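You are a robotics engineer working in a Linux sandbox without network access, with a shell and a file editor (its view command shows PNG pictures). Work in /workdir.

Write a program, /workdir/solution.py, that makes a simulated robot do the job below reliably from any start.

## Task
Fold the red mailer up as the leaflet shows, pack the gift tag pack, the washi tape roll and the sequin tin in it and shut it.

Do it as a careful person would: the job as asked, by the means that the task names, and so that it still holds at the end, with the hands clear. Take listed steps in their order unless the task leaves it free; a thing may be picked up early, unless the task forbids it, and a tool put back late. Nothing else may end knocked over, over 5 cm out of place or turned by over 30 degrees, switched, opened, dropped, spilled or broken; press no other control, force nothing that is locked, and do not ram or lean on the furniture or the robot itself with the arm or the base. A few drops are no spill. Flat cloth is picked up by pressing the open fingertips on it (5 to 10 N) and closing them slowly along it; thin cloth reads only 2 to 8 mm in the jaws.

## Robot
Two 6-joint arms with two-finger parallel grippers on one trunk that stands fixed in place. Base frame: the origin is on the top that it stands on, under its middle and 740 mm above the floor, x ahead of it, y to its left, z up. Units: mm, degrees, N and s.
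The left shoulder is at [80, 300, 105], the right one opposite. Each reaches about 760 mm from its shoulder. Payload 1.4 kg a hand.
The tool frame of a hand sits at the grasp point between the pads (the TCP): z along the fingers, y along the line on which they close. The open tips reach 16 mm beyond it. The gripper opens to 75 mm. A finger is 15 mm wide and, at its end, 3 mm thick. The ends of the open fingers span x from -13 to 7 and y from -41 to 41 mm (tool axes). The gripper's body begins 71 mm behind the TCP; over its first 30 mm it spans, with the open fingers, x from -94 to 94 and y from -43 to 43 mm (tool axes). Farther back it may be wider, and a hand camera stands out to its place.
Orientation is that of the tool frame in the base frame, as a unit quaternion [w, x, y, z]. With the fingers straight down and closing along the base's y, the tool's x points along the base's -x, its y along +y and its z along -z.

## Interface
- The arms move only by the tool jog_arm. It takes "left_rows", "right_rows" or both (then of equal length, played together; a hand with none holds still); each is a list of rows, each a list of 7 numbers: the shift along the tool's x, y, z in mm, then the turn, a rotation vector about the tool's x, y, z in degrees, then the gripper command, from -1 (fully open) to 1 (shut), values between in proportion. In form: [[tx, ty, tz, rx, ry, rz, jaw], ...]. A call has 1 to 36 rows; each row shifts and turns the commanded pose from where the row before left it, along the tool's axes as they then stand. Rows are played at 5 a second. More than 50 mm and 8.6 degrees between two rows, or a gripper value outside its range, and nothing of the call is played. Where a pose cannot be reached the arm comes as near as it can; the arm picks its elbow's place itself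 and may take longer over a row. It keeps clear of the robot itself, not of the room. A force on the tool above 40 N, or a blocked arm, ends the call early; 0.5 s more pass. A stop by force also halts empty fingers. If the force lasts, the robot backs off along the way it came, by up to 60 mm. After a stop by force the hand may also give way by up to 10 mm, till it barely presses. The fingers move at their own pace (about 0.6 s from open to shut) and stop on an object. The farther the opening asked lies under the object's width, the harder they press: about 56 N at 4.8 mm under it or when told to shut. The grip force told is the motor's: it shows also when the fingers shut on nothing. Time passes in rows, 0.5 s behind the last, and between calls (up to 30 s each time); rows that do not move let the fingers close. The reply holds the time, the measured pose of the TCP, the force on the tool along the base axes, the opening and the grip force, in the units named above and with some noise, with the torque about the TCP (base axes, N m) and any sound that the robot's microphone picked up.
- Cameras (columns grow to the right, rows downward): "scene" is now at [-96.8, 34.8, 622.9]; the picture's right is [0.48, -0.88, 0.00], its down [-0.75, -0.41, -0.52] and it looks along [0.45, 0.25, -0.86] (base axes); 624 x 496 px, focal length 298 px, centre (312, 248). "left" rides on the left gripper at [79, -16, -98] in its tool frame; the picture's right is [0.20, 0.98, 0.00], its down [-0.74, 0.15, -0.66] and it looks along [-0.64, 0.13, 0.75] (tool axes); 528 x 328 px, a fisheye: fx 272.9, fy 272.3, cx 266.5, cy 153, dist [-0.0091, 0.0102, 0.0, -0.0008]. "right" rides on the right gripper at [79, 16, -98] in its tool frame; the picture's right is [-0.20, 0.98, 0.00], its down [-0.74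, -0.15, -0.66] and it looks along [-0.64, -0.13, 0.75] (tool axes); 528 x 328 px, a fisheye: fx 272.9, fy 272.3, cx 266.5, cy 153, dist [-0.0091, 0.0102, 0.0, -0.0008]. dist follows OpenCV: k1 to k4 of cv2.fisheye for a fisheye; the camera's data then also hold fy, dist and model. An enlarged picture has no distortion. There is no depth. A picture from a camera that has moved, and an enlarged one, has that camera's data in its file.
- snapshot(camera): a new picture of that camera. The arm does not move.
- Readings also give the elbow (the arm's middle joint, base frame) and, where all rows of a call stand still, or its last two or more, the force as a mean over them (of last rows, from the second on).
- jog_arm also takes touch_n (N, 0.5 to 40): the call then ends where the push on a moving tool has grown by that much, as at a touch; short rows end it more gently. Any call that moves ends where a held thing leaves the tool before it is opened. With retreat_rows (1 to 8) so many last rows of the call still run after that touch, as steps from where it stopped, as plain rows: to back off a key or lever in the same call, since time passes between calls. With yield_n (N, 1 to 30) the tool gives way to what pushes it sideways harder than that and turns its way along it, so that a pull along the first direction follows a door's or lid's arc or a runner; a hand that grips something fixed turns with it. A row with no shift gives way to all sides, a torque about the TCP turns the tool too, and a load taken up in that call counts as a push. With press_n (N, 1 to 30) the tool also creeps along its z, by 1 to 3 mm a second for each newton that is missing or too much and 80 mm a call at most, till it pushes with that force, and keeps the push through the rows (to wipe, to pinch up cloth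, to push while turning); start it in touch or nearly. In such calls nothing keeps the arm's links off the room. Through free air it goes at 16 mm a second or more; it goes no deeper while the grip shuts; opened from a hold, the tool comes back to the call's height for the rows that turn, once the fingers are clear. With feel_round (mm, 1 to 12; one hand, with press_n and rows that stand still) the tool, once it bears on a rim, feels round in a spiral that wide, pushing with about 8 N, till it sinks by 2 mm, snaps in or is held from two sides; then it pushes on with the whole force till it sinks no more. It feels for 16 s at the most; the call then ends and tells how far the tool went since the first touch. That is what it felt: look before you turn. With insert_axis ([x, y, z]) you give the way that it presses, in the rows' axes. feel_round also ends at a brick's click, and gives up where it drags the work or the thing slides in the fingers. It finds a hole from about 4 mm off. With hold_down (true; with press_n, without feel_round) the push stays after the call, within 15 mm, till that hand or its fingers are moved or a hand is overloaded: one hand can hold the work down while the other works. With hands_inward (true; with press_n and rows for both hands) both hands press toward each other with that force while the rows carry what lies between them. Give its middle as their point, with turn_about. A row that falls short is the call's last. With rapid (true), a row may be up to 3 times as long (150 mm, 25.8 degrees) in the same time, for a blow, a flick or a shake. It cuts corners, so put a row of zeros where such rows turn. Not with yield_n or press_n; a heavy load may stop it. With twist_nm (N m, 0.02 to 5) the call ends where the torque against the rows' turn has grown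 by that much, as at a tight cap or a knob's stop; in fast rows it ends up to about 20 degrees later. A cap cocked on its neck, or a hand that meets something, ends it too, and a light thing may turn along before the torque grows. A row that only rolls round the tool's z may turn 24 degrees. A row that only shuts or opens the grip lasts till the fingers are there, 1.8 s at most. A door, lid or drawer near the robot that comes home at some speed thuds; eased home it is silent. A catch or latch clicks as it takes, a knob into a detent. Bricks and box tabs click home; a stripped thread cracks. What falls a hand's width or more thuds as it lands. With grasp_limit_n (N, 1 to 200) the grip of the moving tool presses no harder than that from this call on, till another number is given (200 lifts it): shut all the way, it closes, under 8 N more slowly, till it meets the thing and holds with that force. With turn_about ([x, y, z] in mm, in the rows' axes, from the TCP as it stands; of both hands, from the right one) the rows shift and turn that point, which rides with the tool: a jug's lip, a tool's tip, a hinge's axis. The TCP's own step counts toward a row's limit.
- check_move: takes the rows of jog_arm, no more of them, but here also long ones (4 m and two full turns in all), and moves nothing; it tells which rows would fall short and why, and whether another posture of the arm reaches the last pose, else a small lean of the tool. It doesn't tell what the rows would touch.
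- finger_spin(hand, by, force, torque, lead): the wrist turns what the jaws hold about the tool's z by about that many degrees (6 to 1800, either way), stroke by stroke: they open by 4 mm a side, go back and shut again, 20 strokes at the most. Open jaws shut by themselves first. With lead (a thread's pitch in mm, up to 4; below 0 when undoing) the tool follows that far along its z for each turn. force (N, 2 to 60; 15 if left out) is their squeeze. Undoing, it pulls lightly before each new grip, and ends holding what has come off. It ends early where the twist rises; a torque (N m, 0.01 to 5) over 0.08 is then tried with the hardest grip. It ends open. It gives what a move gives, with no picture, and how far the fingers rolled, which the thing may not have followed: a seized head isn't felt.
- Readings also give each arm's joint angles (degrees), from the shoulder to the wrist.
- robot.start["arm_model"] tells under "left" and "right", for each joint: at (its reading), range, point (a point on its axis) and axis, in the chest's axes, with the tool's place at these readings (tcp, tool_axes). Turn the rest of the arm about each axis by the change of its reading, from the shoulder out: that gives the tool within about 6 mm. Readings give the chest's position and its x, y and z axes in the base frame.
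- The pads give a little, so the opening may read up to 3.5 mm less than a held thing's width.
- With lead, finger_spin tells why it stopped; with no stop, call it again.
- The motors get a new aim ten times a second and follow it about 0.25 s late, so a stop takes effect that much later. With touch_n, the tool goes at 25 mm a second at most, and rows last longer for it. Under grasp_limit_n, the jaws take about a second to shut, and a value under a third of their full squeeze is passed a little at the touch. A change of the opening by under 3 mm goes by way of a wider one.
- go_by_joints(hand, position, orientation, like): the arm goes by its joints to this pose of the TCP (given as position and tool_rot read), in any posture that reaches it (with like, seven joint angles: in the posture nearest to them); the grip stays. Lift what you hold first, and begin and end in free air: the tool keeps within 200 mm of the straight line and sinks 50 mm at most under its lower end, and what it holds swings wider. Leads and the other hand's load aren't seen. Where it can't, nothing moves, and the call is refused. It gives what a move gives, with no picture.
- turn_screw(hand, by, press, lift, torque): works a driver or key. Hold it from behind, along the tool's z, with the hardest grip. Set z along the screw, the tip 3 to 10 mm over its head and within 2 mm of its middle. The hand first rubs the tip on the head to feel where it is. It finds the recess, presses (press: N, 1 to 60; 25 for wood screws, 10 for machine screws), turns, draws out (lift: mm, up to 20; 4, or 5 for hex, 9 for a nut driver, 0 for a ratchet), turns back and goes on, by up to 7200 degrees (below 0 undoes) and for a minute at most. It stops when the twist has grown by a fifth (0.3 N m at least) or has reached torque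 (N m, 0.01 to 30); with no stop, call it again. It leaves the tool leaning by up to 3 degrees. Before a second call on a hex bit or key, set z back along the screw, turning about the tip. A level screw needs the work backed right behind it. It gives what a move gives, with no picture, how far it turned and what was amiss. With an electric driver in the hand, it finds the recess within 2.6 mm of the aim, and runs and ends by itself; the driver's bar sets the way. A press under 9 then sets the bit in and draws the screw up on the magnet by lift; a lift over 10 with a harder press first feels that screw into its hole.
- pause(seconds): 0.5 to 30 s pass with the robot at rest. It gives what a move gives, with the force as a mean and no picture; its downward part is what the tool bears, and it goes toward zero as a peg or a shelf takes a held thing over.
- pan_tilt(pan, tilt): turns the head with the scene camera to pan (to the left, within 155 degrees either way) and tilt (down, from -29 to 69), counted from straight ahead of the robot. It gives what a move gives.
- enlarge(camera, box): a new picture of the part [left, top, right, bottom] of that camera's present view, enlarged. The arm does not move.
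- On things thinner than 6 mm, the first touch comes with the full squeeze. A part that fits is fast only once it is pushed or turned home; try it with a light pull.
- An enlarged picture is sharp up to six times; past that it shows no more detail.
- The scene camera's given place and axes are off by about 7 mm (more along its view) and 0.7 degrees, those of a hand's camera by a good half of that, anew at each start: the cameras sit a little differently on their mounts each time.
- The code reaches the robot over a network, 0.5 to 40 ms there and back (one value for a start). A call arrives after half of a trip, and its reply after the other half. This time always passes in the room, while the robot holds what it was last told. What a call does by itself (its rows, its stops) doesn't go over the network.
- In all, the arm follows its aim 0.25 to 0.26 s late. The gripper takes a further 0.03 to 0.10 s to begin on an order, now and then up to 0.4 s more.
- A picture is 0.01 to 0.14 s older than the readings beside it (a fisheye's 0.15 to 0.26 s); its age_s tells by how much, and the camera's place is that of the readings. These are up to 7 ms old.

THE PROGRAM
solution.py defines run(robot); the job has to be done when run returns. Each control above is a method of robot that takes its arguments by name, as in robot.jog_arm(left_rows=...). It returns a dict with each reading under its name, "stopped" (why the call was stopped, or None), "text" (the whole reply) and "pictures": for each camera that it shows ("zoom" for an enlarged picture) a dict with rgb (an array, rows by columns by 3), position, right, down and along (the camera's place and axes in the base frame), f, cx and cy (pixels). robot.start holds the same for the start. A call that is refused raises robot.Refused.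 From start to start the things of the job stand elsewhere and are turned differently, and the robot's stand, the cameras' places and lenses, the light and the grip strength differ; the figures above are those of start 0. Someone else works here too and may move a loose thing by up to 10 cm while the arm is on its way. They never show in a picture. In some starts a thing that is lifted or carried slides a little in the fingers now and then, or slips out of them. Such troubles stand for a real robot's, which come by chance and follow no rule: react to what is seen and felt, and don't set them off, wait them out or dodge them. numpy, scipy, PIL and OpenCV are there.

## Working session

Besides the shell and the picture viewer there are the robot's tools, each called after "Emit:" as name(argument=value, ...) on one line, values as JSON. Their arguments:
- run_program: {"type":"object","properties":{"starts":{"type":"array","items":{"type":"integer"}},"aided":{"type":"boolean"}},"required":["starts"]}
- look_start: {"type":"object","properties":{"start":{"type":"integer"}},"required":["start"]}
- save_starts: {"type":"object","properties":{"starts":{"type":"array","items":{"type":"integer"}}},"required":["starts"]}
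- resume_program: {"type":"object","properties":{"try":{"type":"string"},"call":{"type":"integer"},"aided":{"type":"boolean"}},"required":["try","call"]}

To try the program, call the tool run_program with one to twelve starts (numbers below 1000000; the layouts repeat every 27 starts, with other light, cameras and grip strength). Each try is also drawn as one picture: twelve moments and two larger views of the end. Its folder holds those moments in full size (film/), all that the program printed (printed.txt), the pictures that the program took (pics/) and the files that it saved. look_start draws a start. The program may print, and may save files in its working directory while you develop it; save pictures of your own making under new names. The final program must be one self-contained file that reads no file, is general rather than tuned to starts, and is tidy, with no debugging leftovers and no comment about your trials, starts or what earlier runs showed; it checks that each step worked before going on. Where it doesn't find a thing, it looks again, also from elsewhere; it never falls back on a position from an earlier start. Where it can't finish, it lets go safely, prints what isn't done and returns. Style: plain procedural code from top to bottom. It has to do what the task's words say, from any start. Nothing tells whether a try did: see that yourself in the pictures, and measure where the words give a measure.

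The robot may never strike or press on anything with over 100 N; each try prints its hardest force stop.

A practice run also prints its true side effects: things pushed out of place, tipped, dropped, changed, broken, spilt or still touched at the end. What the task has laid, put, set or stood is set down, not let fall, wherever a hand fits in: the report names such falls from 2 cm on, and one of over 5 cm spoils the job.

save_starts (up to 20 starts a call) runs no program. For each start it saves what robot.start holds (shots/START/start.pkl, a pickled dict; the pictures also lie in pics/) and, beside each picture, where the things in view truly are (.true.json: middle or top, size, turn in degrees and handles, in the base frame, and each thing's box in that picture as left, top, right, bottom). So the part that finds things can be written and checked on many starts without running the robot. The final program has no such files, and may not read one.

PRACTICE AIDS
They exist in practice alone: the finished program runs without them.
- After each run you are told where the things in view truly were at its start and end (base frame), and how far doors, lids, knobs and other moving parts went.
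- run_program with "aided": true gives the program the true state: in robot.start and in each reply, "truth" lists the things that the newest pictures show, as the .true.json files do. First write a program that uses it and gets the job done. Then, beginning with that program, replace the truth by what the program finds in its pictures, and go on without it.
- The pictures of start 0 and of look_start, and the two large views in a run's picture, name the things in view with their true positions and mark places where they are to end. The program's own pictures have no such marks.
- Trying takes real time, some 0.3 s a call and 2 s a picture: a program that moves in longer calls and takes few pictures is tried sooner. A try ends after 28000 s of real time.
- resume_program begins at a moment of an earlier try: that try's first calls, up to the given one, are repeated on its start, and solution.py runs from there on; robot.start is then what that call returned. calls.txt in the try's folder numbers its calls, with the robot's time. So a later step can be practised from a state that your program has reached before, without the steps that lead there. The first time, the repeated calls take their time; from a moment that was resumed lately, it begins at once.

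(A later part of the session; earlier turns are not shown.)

```bash
cd /workdir && ls && ls my && cat my/lib.py
```

```text
b.sh
my
pics
r.sh
runs
shots
solution.py
start0
blank.png
cm.py
dbg.py
dry.py
e10.py
e11.py
e12.py
e13.py
e14.py
e15.py
e16.py
e17.py
e18.py
e7.py
e8.py
e9.py
g.png
geo.py
kin.py
leaf.png
lib.py
m0.png
m1.png
m2.png
mo.py
mont.py
o.png
old
ops.py
rect.py
state.py
stiff.py
t.py
top.py
v1.py
import numpy as np, pickle, cv2
from scipy.spatial.transform import Rotation as Rot
np.set_printoptions(precision=1, suppress=True, linewidth=200)
UP = np.array([0., 0., 1.])
BASE = {'left': np.array([60., 300., 0.]), 'right': np.array([60., -300., 0.])}
LIMITS = np.array([[-148, 148], [-88, 118], [2, 175], [-88, 88], [-88, 88], [-118, 118]], float)
S = {}


def unit(v):
    v = np.asarray(v, float)
    return v / np.linalg.norm(v)


def turn(axis, deg):
    return Rot.from_rotvec(unit(axis) * np.radians(deg)).as_matrix()


def frame(z, x):
    z = unit(z)
    x = unit(np.asarray(x, float) - z * np.dot(x, z))
    return np.column_stack([x, np.cross(z, x), z])


def ik(hand, P, R):
    W = P - 166.3 * R[:, 2] - 44 * R[:, 0] - BASE[hand]
    az = np.arctan2(W[1], W[0])
    r = np.array([np.cos(az), np.sin(az), 0])
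    n = np.cross(UP, r)
    side = np.arcsin(np.clip(R[:, 2] @ n, -1, 1))
    pitch = np.arctan2(R[:, 2] @ r, R[2, 2]) % (2 * np.pi)
    u, v = W @ r - 20 - 74 * np.sin(pitch), W[2] - 105 - 74 * np.cos(pitch)
    c = (u * u + v * v - 264 ** 2 - 252.2 ** 2) / (2 * 264 * 252.2)
    e = np.arccos(np.clip(c, -1, 1))
    sh = np.arctan2(u, v) - np.arctan2(252.2 * np.sin(e), 264 + 252.2 * np.cos(e))
    el = e + np.radians(13.76)
    x0 = r * np.cos(pitch) - UP * np.sin(pitch)
    roll = np.arctan2(np.cross(x0, R[:, 0]) @ R[:, 2], x0 @ R[:, 0])
    q = np.degrees([az, sh, el, pitch - sh - el, side, roll])
    slack = min((q - LIMITS[:, 0]).min(), (LIMITS[:, 1] - q).min(), np.degrees(e) - 12 if c < 1 else -12 - 100 * (c - 1))
    return q, slack


def fk(hand, q):
    az, sh, el, wr, side, roll = np.radians(q)
    r = np.array([np.cos(az), np.sin(az), 0])
    n = np.cross(UP, r)
    along = lambda a: r * np.sin(a) + UP * np.cos(a)
    pitch = sh + el + wr
    W = BASE[hand] + 20 * r + 105 * UP + 264 * along(sh) + 252.2 * along(sh + el - np.radians(13.76)) + 74 * along(pitch)
    z = along(pitch) * np.cos(side) + n * np.sin(side)
    R = frame(z, turn(z, np.degrees(roll)) @ along(pitch + np.pi / 2))
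    return W + 166.3 * z + 44 * R[:, 0], R


def note(r):
    S['last'] = r
    return r


def measured(hand):
    r = S['last']
    w, x, y, z = r[hand + '_tool_rot']
    return np.array(r[hand + '_position'], float), Rot.from_quat([x, y, z, w]).as_matrix()


def force(hand):
    return np.array(S['last'][hand + '_ft_force'])


def sync(hand):
    S['cmd'][hand] = measured(hand)


def begin(robot):
    S.update(robot=robot, last=robot.start, cmd={}, jaw={})
    for h in BASE:
        sync(h)
        S['jaw'][h] = 1 - 2 * min(robot.start[h + '_width'], 75) / 75
        if S['jaw'][h] > 0.9: S['jaw'][h] = 1
        if S['jaw'][h] < -0.97: S['jaw'][h] = -1


def dense(start, poses, step, ang=7.0):
    out = []
    P0, R0 = start
    for P, R in poses:
        rv = Rot.from_matrix(R0.T @ R).as_rotvec()
        n = int(max(1, np.ceil(np.linalg.norm(P - P0) / step - 1e-6), np.ceil(np.degrees(np.linalg.norm(rv)) / ang - 1e-6)))
        out += [(P0 + (P - P0) * k / n, R0 @ Rot.from_rotvec(rv * k / n).as_matrix()) for k in range(1, n + 1)]
        P0, R0 = P, R
    return out


def play(paths, jaws=None, **opts):
    n = max(len(p) for p in paths.values())
    S['jaw'].update(jaws or {})
    for h, path in paths.items():
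        sl = [ik(h, *p)[1] for p in path]
        if min(sl) < 0: print('UNREACH', h, int(np.argmin(sl)), len(sl), ik(h, *path[int(np.argmin(sl))]))
    for a in range(0, n, 36):
        rows = {}
        for h, path in paths.items():
            P0, R0 = S['cmd'][h]
            rows[h + '_rows'] = []
            for k in range(a, min(n, a + 36)):
                P, R = path[min(k, len(path) - 1)]
                rows[h + '_rows'].append([*map(float, R0.T @ (P - P0)), *map(float, Rot.from_matrix(R0.T @ R).as_rotvec(degrees=True)), float(S['jaw'][h])])
                P0, R0 = P, R
            S['cmd'][h] = P0, R0
        r = note(S['robot'].jog_arm(**rows, **opts))
        short = [k for k in r if 'reach' in k or 'clear' in k]
        if r['stopped'] or short:
            print('STOP', r['stopped'], [(k, r[k]) for k in short])
            for h in paths:
                sync(h)
            return r
    return r


def move(hand, poses, step=30, jaw=None, **opts):
    return play({hand: dense(S['cmd'][hand], poses, step)}, None if jaw is None else {hand: jaw}, **opts)


def shift(hand, d, step=30, **opts):
    P, R = S['cmd'][hand]
    return move(hand, [(P + np.asarray(d, float), R)], step, **opts)


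def grip(hand, jaw, rows=3, **opts):
    return play({hand: [S['cmd'][hand]] * rows}, {hand: jaw}, **opts)


def joint_path(hand, P, R):
    q0, q1 = ik(hand, *S['cmd'][hand])[0], ik(hand, P, R)[0]
    n = int(max(2, np.abs(q1 - q0).max() / 5))
    return dense(S['cmd'][hand], [fk(hand, q0 + (q1 - q0) * k / n) for k in range(1, n)] + [(P, R)], 45, 8.2)


def swing(hand, P, R, jaw=None):
    return play({hand: joint_path(hand, np.asarray(P, float), R)}, None if jaw is None else {hand: jaw})


def settle(hand, tol=1.0, tries=3):
    goal = S['cmd'][hand]
    for _ in range(tries):
        sync(hand)
        if np.linalg.norm(S['cmd'][hand][0] - goal[0]) < tol:
            break
        move(hand, [goal, goal])
    S['cmd'][hand] = goal


def project(c, P):
    d = np.asarray(P, float) - c['position']
    z = d @ c['along']
    return np.stack([c['cx'] + c['f'] * (d @ c['right']) / z, c['cy'] + c['f'] * (d @ c['down']) / z], -1)


def snap(cam='scene'):
    r = S['robot'].snapshot(camera=cam)
    S['truth'] = r.get('truth')
    S[cam] = r['pictures'][cam]
    return S[cam]


def zoom(P, half=60):
    if 'scene' not in S: snap()
    u, v = project(S['scene'], P)
    H, W = S['scene']['rgb'].shape[:2]
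    hv = half * H / W
    u, v = np.clip(u, half, W - half), np.clip(v, hv, H - hv)
    r = S['robot'].enlarge(camera='scene', box=[int(u - half), int(v - hv), int(u + half), int(v + hv)])
    S['truth'] = r.get('truth')
    return r['pictures']['zoom']


def head(pan, tilt):
    note(S['robot'].pan_tilt(pan=float(pan), tilt=float(tilt)))
    return snap()


def jacobian(hand, q):
    P0, R0 = fk(hand, q)
    J = np.zeros((6, 6))
    for i in range(6):
        P, R = fk(hand, q + 0.01 * np.eye(6)[i])
        J[:, i] = np.r_[P - P0, Rot.from_matrix(R @ R0.T).as_rotvec()] / np.radians(0.01)
    return J


STIFF = np.array([80., 80, 60, 10, 12, 10]) * 1000
TIP = np.array([-1., 0, 15.])


def pose_at(hand, p, R, F=None, tip=TIP):
    P = np.asarray(p, float) - R @ tip
    if F is None:
        return P, R
    q = ik(hand, P, R)[0]
    tau = jacobian(hand, q).T @ np.r_[F, np.cross(R @ tip, F)]
    return fk(hand, q + np.degrees(tau / STIFF))


def leaning(hand, p, tilt, roll=0):
    r = unit((np.asarray(p) - BASE[hand]) * [1, 1, 0])
    z = -UP * np.cos(np.radians(tilt)) + r * np.sin(np.radians(tilt))
    return frame(z, turn(z, roll) @ -r)


def both(left, right, step=30, jaws=None, **opts):
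    paths = {'left': [], 'right': []}
    at = dict(S['cmd'])
    for a, b in zip(left, right):
        n = max(len(dense(at['left'], [a], step)), len(dense(at['right'], [b], step)))
        for h, (P, R) in (('left', a), ('right', b)):
            P0, R0 = at[h]
            rv = Rot.from_matrix(R0.T @ R).as_rotvec()
            paths[h] += [(P0 + (P - P0) * k / n, R0 @ Rot.from_rotvec(rv * k / n).as_matrix()) for k in range(1, n + 1)]
            at[h] = P, R
    return play(paths, jaws, **opts)


def panel_table():
    span = lambda x, y0, y1: [(-x, y0), (x, y0), (x, y1), (-x, y1)]
    table = {'floor': (None, 0, (0, 0), span(98.3, -61.5, 61.5)),
             'front': ('floor', 61.5, (0, -1), span(95, -125.5, -61.5)),
             'back': ('floor', 61.5, (0, 1), span(95, 61.5, 126.5)),
             'lid': ('back', 126.5, (0, 1), span(87, 126.5, 245.7)),
             'tuck': ('lid', 245.7, (0, 1), [(-81, 245.7), (81, 245.7), (81, 286), (76, 298), (64, 304), (-64, 304), (-76, 298), (-81, 286)])}
    for s in (1, -1):
        side = lambda points, t=1: [(s * x, t * y) for x, y in points]
        ear = [(95, 64), (150.5, 64), (150.5, 108), (125, 122), (95, 124)]
        table.update({('front ear', s): ('front', 95, (s, 0), side(ear, -1)),
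                      ('back ear', s): ('back', 95, (s, 0), side(ear)),
                      ('wing', s): ('lid', 87, (s, 0), side([(87, 127), (105, 133), (125, 152), (141, 177), (141, 219), (87, 239)])),
                      ('outer', s): ('floor', 98.3, (s, 0), side([(98.3, -61.5), (163.3, -61.5), (163.3, 61.5), (98.3, 61.5)])),
                      ('top', s): (('outer', s), 163.3, (s, 0), side([(163.3, -58), (170.1, -58), (170.1, 58), (163.3, 58)])),
                      ('inner', s): (('top', s), 170.1, (s, 0), side([(170.1, -58), (231, -55.5), (231, 55.5), (170.1, 58)]))})
    return {k: (parent, at, np.array([*d, 0.]), np.array([(x, y, 1.5) for x, y in outline])) for k, (parent, at, d, outline) in table.items()}


PANELS = panel_table()


def fold(box):
    placed = {}
    for name, (parent, at, d, _) in PANELS.items():
        if parent is None:
            placed[name] = turn(UP, box['yaw']), np.array([box['x'], box['y'], 0.])
            continue
        R, t = placed[parent]
        hinge = d * at + 1.5 * UP
        Q = turn(np.cross(d, UP), box.get(name, 0))
        placed[name] = R @ Q, t + R @ (hinge - Q @ hinge)
    return placed


def on(box, name, x, y, z=1.5):
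    R, t = fold(box)[name]
    return t + R @ np.array([x, y, z], float)


def tool(hand, p, z, y):
    z = unit(z)
    return max((frame(z, np.cross(s * np.asarray(y, float), z)) for s in (1, -1)), key=lambda R: ik(hand, *pose_at(hand, p, R))[1])


def lean(d, deg):
    return -UP * np.cos(np.radians(deg)) + unit(d) * np.sin(np.radians(deg))


def tip_of(hand, tip=TIP):
    P, R = measured(hand)
    return P + R @ tip


def press(hand, p, R, newtons, aside=0):
    move(hand, [pose_at(hand, p + 12 * UP, R)], step=20)
    settle(hand, tries=1)
    move(hand, [pose_at(hand, p, R), pose_at(hand, p, R, -4 * UP)], step=8)
    p = tip_of(hand)
    move(hand, [pose_at(hand, p, R, -newtons * UP), pose_at(hand, p, R, aside - newtons * UP)], step=12)
    S['held', hand] = p, R


def unpress(hand, rise=40):
    p, R = tip_of(hand), S.pop(('held', hand))[1]
    move(hand, [pose_at(hand, p, R), pose_at(hand, p + rise * UP, R)], step=15)
```

```bash
cd /workdir && cat my/ops.py
```

```text
SIDE = {'left': 1, 'right': -1}
OTHER = {'left': 'right', 'right': 'left'}


def jaw_for(gap):
    return 1 - gap / 37.5


def blend(R0, R1, t):
    return R0 @ Rot.from_rotvec(t * Rot.from_matrix(R0.T @ R1).as_rotvec()).as_matrix()


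def home(hand):
    p = np.array([290., SIDE[hand] * 300, 120])
    return pose_at(hand, p, leaning(hand, p, 15))


def axes(box):
    B = turn(UP, box['yaw'])
    return B[:, 0], B[:, 1]


def back_off(hand, by=70):
    P, R = S['cmd'][hand]
    move(hand, [(P - by * R[:, 2], R)])


def reach(hand, p, R, jaw, by=70, tip=TIP):
    swing(hand, *pose_at(hand, p - by * R[:, 2], R, tip=tip), jaw=jaw)


def pad_of(R, facing, gap):
    return TIP - np.sign(R[:, 1] @ facing) * np.array([0, gap / 2, 0])


def hold(hand, p, R, newtons, by=60, aside=0):
    reach(hand, p + 12 * UP, R, 1, by)
    press(hand, p, R, newtons, aside)
    st(hand, 'hold')


def slide(box, goal):
    p = on(box, 'floor', 0, 0, 3)
    hand = 'left' if p[1] > -60 else 'right'
    d = np.r_[goal - p[:2], 0]
    p = p + 35 * unit(d)
    R = leaning(hand, p + d / 2, 15)
    reach(hand, p + 12 * UP, R, 1)
    move(hand, [pose_at(hand, p + 12 * UP, R)])
    settle(hand, tries=1)
    move(hand, [pose_at(hand, p, R), pose_at(hand, p, R, -1.5 * UP)], step=8)
    p = tip_of(hand)
    st(hand, 'touch')
    move(hand, [pose_at(hand, p + d * k, R, -1.5 * UP + 3 * unit(d)) for k in (0, 0.6, 1.15)], step=12)
    st(hand, 'slid')
    S['held', hand] = p, R
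    unpress(hand, 70)


def land(hand, p, R, tip=TIP):
    p = p * [1, 1, 0]
    move(hand, [pose_at(hand, p + 14 * UP, R, None, tip)])
    settle(hand, tries=1)
    move(hand, [pose_at(hand, p - 6 * UP, R, None, tip)], step=5)
    return p + tip_of(hand, tip)[2] * UP


def arc(p, inward, radius, deg):
    a = np.radians(deg)
    along, across = inward * np.cos(a) - UP * np.sin(a), inward * np.sin(a) + UP * np.cos(a)
    return p + radius * (inward - along), along, across


def lift_edge(hand, edge, inward, radius, deg, follow):
    R = tool(hand, edge, lean(inward, 12), inward)
    pad = pad_of(R, inward, 70)
    at = lambda p, F=None: pose_at(hand, p, R, F, pad)
    reach(hand, edge - 10 * inward + 14 * UP, R, jaw_for(70), 50, pad)
    p = land(hand, edge - 10 * inward, R, pad)
    move(hand, [at(p), at(p + 32 * inward - UP)], step=5)
    p = tip_of(hand, pad)
    move(hand, [at(p, 4 * inward - 3 * UP), at(p, 9 * inward - 2 * UP)], step=7)
    st(hand, 'push', pad)
    path = []
    for t in np.linspace(0, 1, 8)[1:]:
        q, along, across = arc(p, inward, radius, t * deg)
        outward = unit(np.cross(inward, UP) * (np.cross(inward, UP) @ (q - BASE[hand])))
        Q = turn(np.cross(outward, UP), t * radius / 10) @ turn(np.cross(UP, inward), t * follow) @ R
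        path.append(pose_at(hand, q + 8 * UP, Q, 9 * along + 1.5 * across, pad))
    move(hand, path, step=5 + radius / 40)
    st(hand, 'lifted', pad); expect(0, 'lifted')
    q = tip_of(hand, pad)
    move(hand, [pose_at(hand, q + d * inward, Q, None, pad) for d in (-5, p @ inward - q @ inward - 20)], step=20)
    st(hand, 'set', pad)


def raise_front(box, worker):
    holder, m = OTHER[worker], SIDE[worker]
    ex, ey = axes(box)
    inward = -m * ex
    h = on(box, 'floor', -25 * m, 15, 3)
    hold(holder, h, leaning(holder, h, 35), 16)
    lift_edge(worker, on(box, ('front ear', m), 150.5 * m, -92), inward, 55, 45, 22)
    expect(0, 'ear', **{'fe_p' if m > 0 else 'fe_m': 20})
    R0, R1 = frame(lean(inward, 62), ey), frame(lean(inward, 42), -inward)
    pad = pad_of(R0, UP, 50)
    swerve = Rot.from_matrix(R0.T @ R1).as_rotvec()
    at = lambda p, t, F=None: pose_at(worker, p, R0 @ Rot.from_rotvec(t * swerve).as_matrix(), F, pad)
    spot = lambda x, r, a: on({**box, 'front': a}, 'front', x * m, -61.5 - r, 0)
    swing(worker, *at(spot(170, 48, 0) + 35 * UP, 0), jaw=jaw_for(50))
    move(worker, [at(spot(170, 48, 0) + 14 * UP, 0)])
    settle(worker, tries=1)
    move(worker, [at(spot(165, 48, 0) + 3 * UP, 0, -2 * UP)], step=6)
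    st(worker, 'down', pad); expect(0, 'down')
    level = tip_of(worker, pad)[2] + 2
    move(worker, [at(spot(x, 48, 0) + level * UP, 0, n * inward) for x, n in [(160, 0), (110, 1), (75, 3)]], step=6)
    st(worker, 'under', pad); expect(0, 'under', front=4, **{'fe_p' if m > 0 else 'fe_m': 28})
    for a, x, r, t in [(20, 75, 46, 0.1), (45, 75, 44, 0.4), (70, 75, 42, 0.75), (90, 75, 42, 1)]:
        move(worker, [at(spot(x, r, a), t, 4 * arc(h, ey, 1, a)[2] + inward)], step=8)
        st(worker, 'rise', pad); expect(0, 'rise', front=a)
    move(worker, [at(spot(75, 45, 60), 0.9), at(spot(100, 85, 45), 0.9), at(spot(140, 90, 45) + 50 * UP, 1)], step=15)
    st(worker, 'free', pad); expect(0, 'free', front=40)
    unpress(holder, 70)
    play({h: joint_path(h, *home(h)) for h in BASE})


def carry(hand, box, goal):
    ex, ey = axes(box)
    C0, C1 = np.array([box['x'], box['y'], 0]), np.array([goal[0], goal[1], 0])
    spin = (goal[2] - box['yaw'] + 180) % 360 - 180

    def route(P, R):
        turns = [(t, turn(UP, t * spin)) for t in np.linspace(0, 1, 11)]
        return [(C0 + t * (C1 - C0) + Q @ (P - C0), Q @ R) for t, Q in turns]

    p = on(box, 'floor', 0, -84, 24)
    R = max((frame(-UP, s * ex) for s in (1, -1)), key=lambda R: min(ik(hand, *pose)[1] for pose in route(*pose_at(hand, p, R))))
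    reach(hand, p, R, -1, 60)
    move(hand, [pose_at(hand, p, R)], step=15)
    settle(hand, tries=1)
    st(hand, 'astride'); expect(0, 'astride')
    move(hand, [pose_at(hand, p + 22 * ey, R)] * 2, jaw=0)
    grip(hand, 1, 2)
    st(hand, 'gripped'); expect(0, 'gripped', front=88)
    P, R = measured(hand)
    move(hand, route(P + 6 * UP, R), step=20)
    settle(hand, tries=1)
    shift(hand, -6 * UP)
    st(hand, 'carried'); expect(0, 'carried', x=goal[0], y=goal[1], yaw=goal[2])
    P, R = S['cmd'][hand]
    move(hand, [(P - 18 * turn(UP, spin) @ ey, R)] * 3, jaw=-1)
    back_off(hand, 60)
    st(hand, 'left'); expect(0, 'left', front=44)


def hold_wall(box, hand, goal):
    ex, ey = axes(box)
    m = -SIDE[hand]
    y = -61.5 - 32 * np.cos(np.radians(box['front']))
    p = on(box, 'floor', 35 * m, y, 22)
    R = tool(hand, p, lean(-m * ex, 32), ey)
    reach(hand, p, R, -1, 70)
    move(hand, [pose_at(hand, p, R)], step=15)
    settle(hand, tries=1)
    st(hand, 'astride'); expect(0, 'astride')
    R = turn(ex, 7) @ R
    move(hand, [pose_at(hand, p + (-64 - y) * 0.6 * ey + 4 * UP, R)] * 2, jaw=0)
    grip(hand, 1, 2)
    z = tip_of(hand)[2]
    p, R = on(goal, 'floor', 35 * m, -64.5, z), turn(UP, goal['yaw'] - box['yaw']) @ R
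    move(hand, [pose_at(hand, p + 6 * UP, R)], step=15)
    settle(hand, tries=1)
    move(hand, [pose_at(hand, p, R), pose_at(hand, p, R, -14 * UP)], step=10)
    S['held', hand] = p, R
    st(hand, 'held'); expect(0, 'held', front=83, **goal)


def fold_ear(box, hand, wall):
    ex, ey = axes(box)
    m, d = -SIDE[hand], PANELS[wall][2][1]
    ear = (wall + ' ear', m)
    spot = lambda a, r, off=0: on({**box, ear: a}, ear, m * (95 + r), d * 88, -off)
    R = frame(lean(-m * ex, 56), -ey) if d > 0 else tool(hand, spot(0, 40), lean(-m * ex, 54), ey)
    swung = lambda a: turn(UP, -m * (d > 0) * np.clip((a - 30) / 2.2, 0, 42)) @ R
    start = box.get(ear, 0)
    reach(hand, spot(start, 46, 16), R, 1, 60)
    move(hand, [pose_at(hand, spot(start, 46, 16), R)])
    settle(hand, tries=1)
    st(hand, 'by'); expect(0, 'by')
    for group in [(20, 45), (70, 95), (120, 148)]:
        move(hand, [pose_at(hand, spot(a, 42), swung(a), 3 * unit(spot(a, 42, -1) - spot(a, 42))) for a in group], step=8)
        st(hand, 'ear'); expect(0, 'ear', **{wall[0] + 'e_' + 'pm'[m < 0]: group[-1]})
    note(S['robot'].pause(seconds=5)); st(hand, '5s')
    move(hand, [pose_at(hand, spot(a, r), swung(a)) for a, r in [(130, 46), (95, 50), (60, 60)]], step=15)
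    back_off(hand, 50)
    st(hand, 'free'); expect(0, 'free', **{wall[0] + 'e_' + 'pm'[m < 0]: 88})


def square_back(box, hand):
    ex, ey = axes(box)
    m = -SIDE[hand]
    R = frame(lean(-m * ex, 60), -ey)
    at = lambda x, y, z, F=None: pose_at(hand, on(box, 'floor', m * x, y, z), R, F)
    swing(hand, *at(135, 105, 55), jaw=1)
    move(hand, [at(80, 105, 36)], step=15)
    st(hand, 'behind'); expect(0, 'behind')
    move(hand, [at(80, 68, 40, -2 * ey), at(80, 66, 40, -5 * ey)], step=8)
    note(S['robot'].pause(seconds=5)); st(hand, 'square'); expect(0, 'square', back=90)
    move(hand, [at(80, 66, 40), at(85, 88, 40), at(150, 88, 50)], step=8)
    st(hand, 'free'); expect(0, 'free', back=85)


def roll_side(box, worker):
    holder, m = OTHER[worker], -SIDE[worker]
    ex, ey = axes(box)
    held, square = S['held', holder]
    leant = lambda a, b=0: turn(ex, b) @ frame(lean(-m * ex, a), -ey)
    pivot, Q = on(box, 'floor', -98 * m, 0, 0), turn(ey, -9 * m)
    reach(worker, on(box, 'floor', 250 * m, 0, 14), leant(56), 1, 30)
    move(holder, [pose_at(holder, held, square), pose_at(holder, pivot + Q @ (held - pivot) + 3 * UP, Q @ square)], step=8)
    move(worker, [pose_at(worker, on(box, 'floor', 250 * m, 0, 14), leant(56))])
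    settle(worker, tries=1); snap()
    st(worker, 'tilted')
    move(worker, [pose_at(worker, on(box, 'floor', 208 * m, 0, 14), leant(56))], step=10)
    st(worker, 'under'); expect(0, 'under', outer_p=15)
    held, square = held + 3 * ey, turn(ex, -8) @ square
    move(holder, [pose_at(holder, held, square), pose_at(holder, held, square, -14 * UP)], step=8)
    S['held', holder] = held, square
    st(worker, 'flat'); expect(0, 'flat', front=90)

    def at(o, t, i, tilt, front, n, tip=TIP, r=208):
        shape = {**box, ('outer', m): o, ('top', m): t, ('inner', m): i}
        return pose_at(worker, on(shape, ('inner', m), r * m, -5, 0), leant(tilt, front), n * fold(shape)['inner', m][0][:, 2], tip)

    for shapes in [[(20, 3, 5, 56, 0, 1), (40, 5, 10, 52, 0, 1)], [(62, 8, 12, 45, 5, 2), (82, 12, 18, 35, 12, 2)], [(85, 25, 30, 20, 20, 3), (85, 40, 45, 5, 25, 4)]]:
        move(worker, [at(*s) for s in shapes], step=8)
        o, t, i = shapes[-1][:3]
        st(worker, 'roll'); expect(0, 'roll', outer_p=o, top_p=t, inner_p=i)
    pad = lambda gap: pad_of(leant(0, 25), m * ex, gap)
    for gap in (20, 40, 58):
        move(worker, [at(85, 40, 45, 0, 25, 4, pad(gap))] * 2, jaw=jaw_for(gap))
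    st(worker, 'open', pad(58)); expect(0, 'open')
    for z, gap in [(55, 58), (40, 50), (30, 40)]:
        move(worker, [pose_at(worker, on(box, 'floor', 104 * m, -5, z), leant(0, 25), -3 * UP, pad(-gap))], step=5, jaw=jaw_for(gap))
        st(worker, 'comb', pad(gap)); expect(0, 'comb')
    R = leant(0, 25)
    move(worker, [pose_at(worker, on(box, 'floor', 92 * m, -5, 36), R)], step=6)
    for attempt in range(3):
        grip(worker, 1, 3, grasp_limit_n=200); st(worker, 'squeeze')
        grip(worker, 1, 4, grasp_limit_n=6)
        heard = move(worker, [pose_at(worker, on(box, 'floor', 95 * m, -5, 8), R)], step=3).get('heard')
        st(worker, 'drag'); print(heard)
        if DRY or heard: break
    expect(0, 'pinch', outer_p=90, top_p=90, inner_p=90)
    grip(worker, jaw_for(36), grasp_limit_n=200); back_off(worker, 90)
    st(worker, 'done')


def let_go(hand):
    p, R = S.pop(('held', hand))
    move(hand, [pose_at(hand, tip_of(hand), R)], step=15)
    grip(hand, jaw_for(40)); back_off(hand, 80)
    swing(hand, *home(hand))


def make_side(worker):
    holder = OTHER[worker]
    hold_wall(tb(), holder, dict(x=275, y=0, yaw=270)); snap()
    fold_ear(tb(), worker, 'front'); snap()
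    fold_ear(tb(), worker, 'back'); snap()
    square_back(tb(), worker); snap()
    roll_side(tb(), worker); swing(worker, *home(worker))
    let_go(holder); snap(); st(worker, 'side')


def raise_back(box, worker):
    holder, m = OTHER[worker], SIDE[worker]
    ex, ey = axes(box)
    h = on(box, 'floor', -10 * m, -15, 3)
    hold(holder, h, tool(holder, h, lean(ey, 43), ey), 18, 80, 4 * ey)
    expect(0, 'hold')
    for attempt in range(4):
        lift_edge(worker, on(tb(), 'tuck', 20 * m, 304), -ey, 220, 32, 32); snap()
        if DRY or on(tb(), 'tuck', 0, 304)[2] > 9: break
    crease = on(box, 'floor', 15 * m, 61.5, 0)
    spot = lambda r, a: crease + r * (ey * np.cos(np.radians(a)) + UP * np.sin(np.radians(a)))
    R = tool(worker, spot(260, 5), lean(-ey, 55), UP)
    leant = lambda tilt: frame(lean(-ey, tilt), R[:, 0])
    at = lambda p, tilt, F=None, tip=TIP: pose_at(worker, p, leant(tilt), F, tip)
    pad = pad_of(R, UP, 40)
    swing(worker, *at(spot(258, 0) + 40 * UP, 58, None, pad), jaw=jaw_for(40))
    level = land(worker, spot(258, 0), leant(58), pad)[2] + 8
    move(worker, [at(spot(258, 0) + (level + 4) * UP, 60, None, pad)] * 2)
    move(worker, [at(spot(220, 0) + level * UP, 62, None, pad)], step=8)
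    st(worker, 'under', pad); expect(0, 'under', lid=8)
    tuck = lambda b, l, t: at(on({**box, 'back': b, 'lid': l, 'tuck': t}, 'tuck', 15 * m, 280), 90 - b - l - t)
    move(worker, [tuck(5, 15, 6)], step=12)
    grip(worker, 1, 3)
    st(worker, 'pinched'); expect(0, 'pinched', back=5, lid=15, tuck=6)
    for b, l, t in [(25, 12, 0), (50, 10, -5), (75, 8, -22)]:
        move(worker, [tuck(b - 14, l, t), tuck(b - 7, l, t), tuck(b, l, t)], step=20)
        st(worker, 'arc'); expect(0, 'arc', back=b, lid=l, tuck=t)
    snap()
    move(worker, [tuck(b, 10, t) for b, t in ((60, -12), (48, -5), (35, 0))], step=20)
    grip(worker, jaw_for(30), 2); back_off(worker, 45)
    st(worker, 'off'); expect(0, 'off', back=38, lid=8, tuck=0)
    move(worker, [at(spot(270, 25), 55), at(spot(220, 8), 60), at(spot(130, 8), 60), at(spot(50, 18), 60)], step=25, jaw=1)
    st(worker, 'low'); expect(0, 'low', back=38, lid=8)
    for a, t, n in [(40, 64, 4), (65, 64, 5), (90, 60, 5), (115, 55, 6), (135, 48, 7), (147, 42, 9)]:
        move(worker, [at(spot(48, a), t, n * arc(crease, -ey, 1, a)[2])], step=8)
        st(worker, 'over'); expect(0, 'over', back=a, lid=5)
    snap()
    note(S['robot'].pause(seconds=10)); st(worker, '10s')
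    move(worker, [at(spot(r, a), t) for r, a, t in [(52, 115, 52), (55, 85, 58), (75, 55, 60), (140, 30, 55)]], step=15)
    st(worker, 'free'); expect(0, 'free', back=80)
```

```bash
cd /workdir && cat my/dbg.py && cat r.sh b.sh && cat my/e18.py && cat my/state.py && python3 my/state.py 058
```

```text
import copy
STATE=None; DRY=False

KNOWN = {}
NAMES = {'front wall': 'front', 'back wall': 'back', 'lid': 'lid', 'tuck flap': 'tuck'}
for _s, _n in ((1, 'right '), (-1, 'left ')):
    for _a, _b in (('front ear', 'front ear'), ('back ear', 'back ear'), ('lid wing', 'wing'), ('outer wall', 'outer'), ('wall top', 'top'), ('inner wall', 'inner')):
        NAMES[_n + _a] = (_b, _s)
def learn(r):
    for t in r.get('truth') or []: KNOWN[t['name']] = t
def tb():
    m = KNOWN['red mailer']
    box = dict(x=m['centre'][0], y=m['centre'][1], yaw=m['yaw'])
    for n, k in NAMES.items():
        if 'red mailer ' + n in KNOWN: box[k] = KNOWN['red mailer ' + n]['now']
    return box
def short(k): return k[0].upper() if isinstance(k, str) else ''.join(w[0] for w in k[0].split()) + '+-'[k[1] < 0]
def ts():
    b = tb(); m = KNOWN['red mailer']
    return f"({b['x']:.0f},{b['y']:.0f},{b['yaw']:.0f}" + (f" t{m['tilt']:.0f} z{m['centre'][2]:.0f}" if m['tilt'] or m['centre'][2] > 2 else '') + ') ' + ' '.join(f'{short(k)}{v:.0f}' for k, v in b.items() if k in PANELS and abs(v) > 1)
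def tip_at(hand, tip=TIP):
    P, R = measured(hand)
    return P + R @ tip
def st(hand, tag='', tip=TIP):
    b = tb(); B = turn(UP, b['yaw'])
    i = lambda v: ','.join('%.0f' % a for a in v)
    mark(tag)
    print(tag, hand[0], i(B.T @ (tip_at(hand, tip) - [b['x'], b['y'], 0])), 'F', i(B.T @ force(hand)), ts())
LOG = []
_note = note
def note(r):
    learn(r)
    if 'cmd' in S: LOG.append(dict(clock=r.get('clock', 0), known=dict(KNOWN), r={k: v for k, v in r.items() if k not in ('pictures', 'text', 'truth')},
                                   S=copy.deepcopy({k: v for k, v in S.items() if k not in ('robot', 'last', 'scene', 'left', 'right', 'truth', 'strict')})))
    return _note(r)
_snap = snap
def snap(cam='scene'):
    c = _snap(cam); learn(S); return c
def dump(): pickle.dump(LOG, open('log.pkl', 'wb'))
def axes(b):
    B = turn(UP, b['yaw']); return B[:, 0], B[:, 1]
def expect(*a, **k): pass
_play = play
def play(paths, jaws=None, **opts):
    r = _play(paths, jaws, **opts)
    if S.get('strict') and (r['stopped'] or [k for k in r if 'reach' in k]) and 'touch_n' not in opts:
        st('left'); st('right'); snap(); dump(); raise SystemExit
    return r
def mark(tag):
    if LOG and tag:
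        LOG[-1].setdefault('tags', []).append(tag)
        LOG[-1]['S'] = copy.deepcopy({k: v for k, v in S.items() if k not in ('robot', 'last', 'scene', 'left', 'right', 'truth', 'strict')})
_begin = begin
def begin(robot):
    _begin(robot); S['strict'] = 1
    if STATE: S.update(STATE[0]); KNOWN.update(STATE[1])
    learn(robot.start)
#!/bin/bash
# r.sh exp [run call]: build an experiment, optionally from a saved state, and dry-run it
cd /workdir; if [ -n "$2" ]; then python3 my/state.py $2 $3 > /tmp/state.py; else echo > /tmp/state.py; fi
./b.sh my/lib.py my/dbg.py /tmp/state.py my/ops.py my/$1.py; [ -n "$2" ] && python3 my/dry.py
#!/bin/bash
cd /workdir; cat "$@" > solution.py; python3 -c "import solution"
def run(robot):
    begin(robot); snap(); let_go('left'); snap(); st('left','let go')
    make_side('left'); zoom(on(tb(),'floor',0,0,60),80)
    dump()
import sys,glob,pickle,numpy as np
d=glob.glob(f'/workdir/runs/{sys.argv[1]}*')[0]
calls=[l.split() for l in open(d+'/calls.txt') if l[0].isdigit()]
L=pickle.load(open(d+'/log.pkl','rb'))
if len(sys.argv)==2:
    for e in L:
        if e.get('tags'): 
            n=[c[0] for c in calls if abs(float(c[1])-e['clock'])<0.11]; print(n[-1] if n else '?',*e['tags'],end='; ')
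    print(); sys.exit()
t=float([c for c in calls if c[0]==sys.argv[2]][0][1])
e=[e for e in L if e['clock']<t+0.11][-1]
print('import base64; STATE=pickle.loads(base64.b64decode(%r))'%__import__('base64').b64encode(pickle.dumps((e['S'],e['known']))))
208 let go; 211 astride; 217 held; 220 by; 221 ear; 222 ear; 223 ear; 224 5s; 227 free; 230 by; 231 ear; 232 ear; 233 ear; 234 5s; 237 free; 239 behind; 241 square; 243 free; 248 tilted; 249 under; 250 flat; 251 roll; 252 roll; 253 roll; 256 open; 257 comb; 258 comb; 259 comb; 261 squeeze; 263 drag; 265 done; 272 side; 
```

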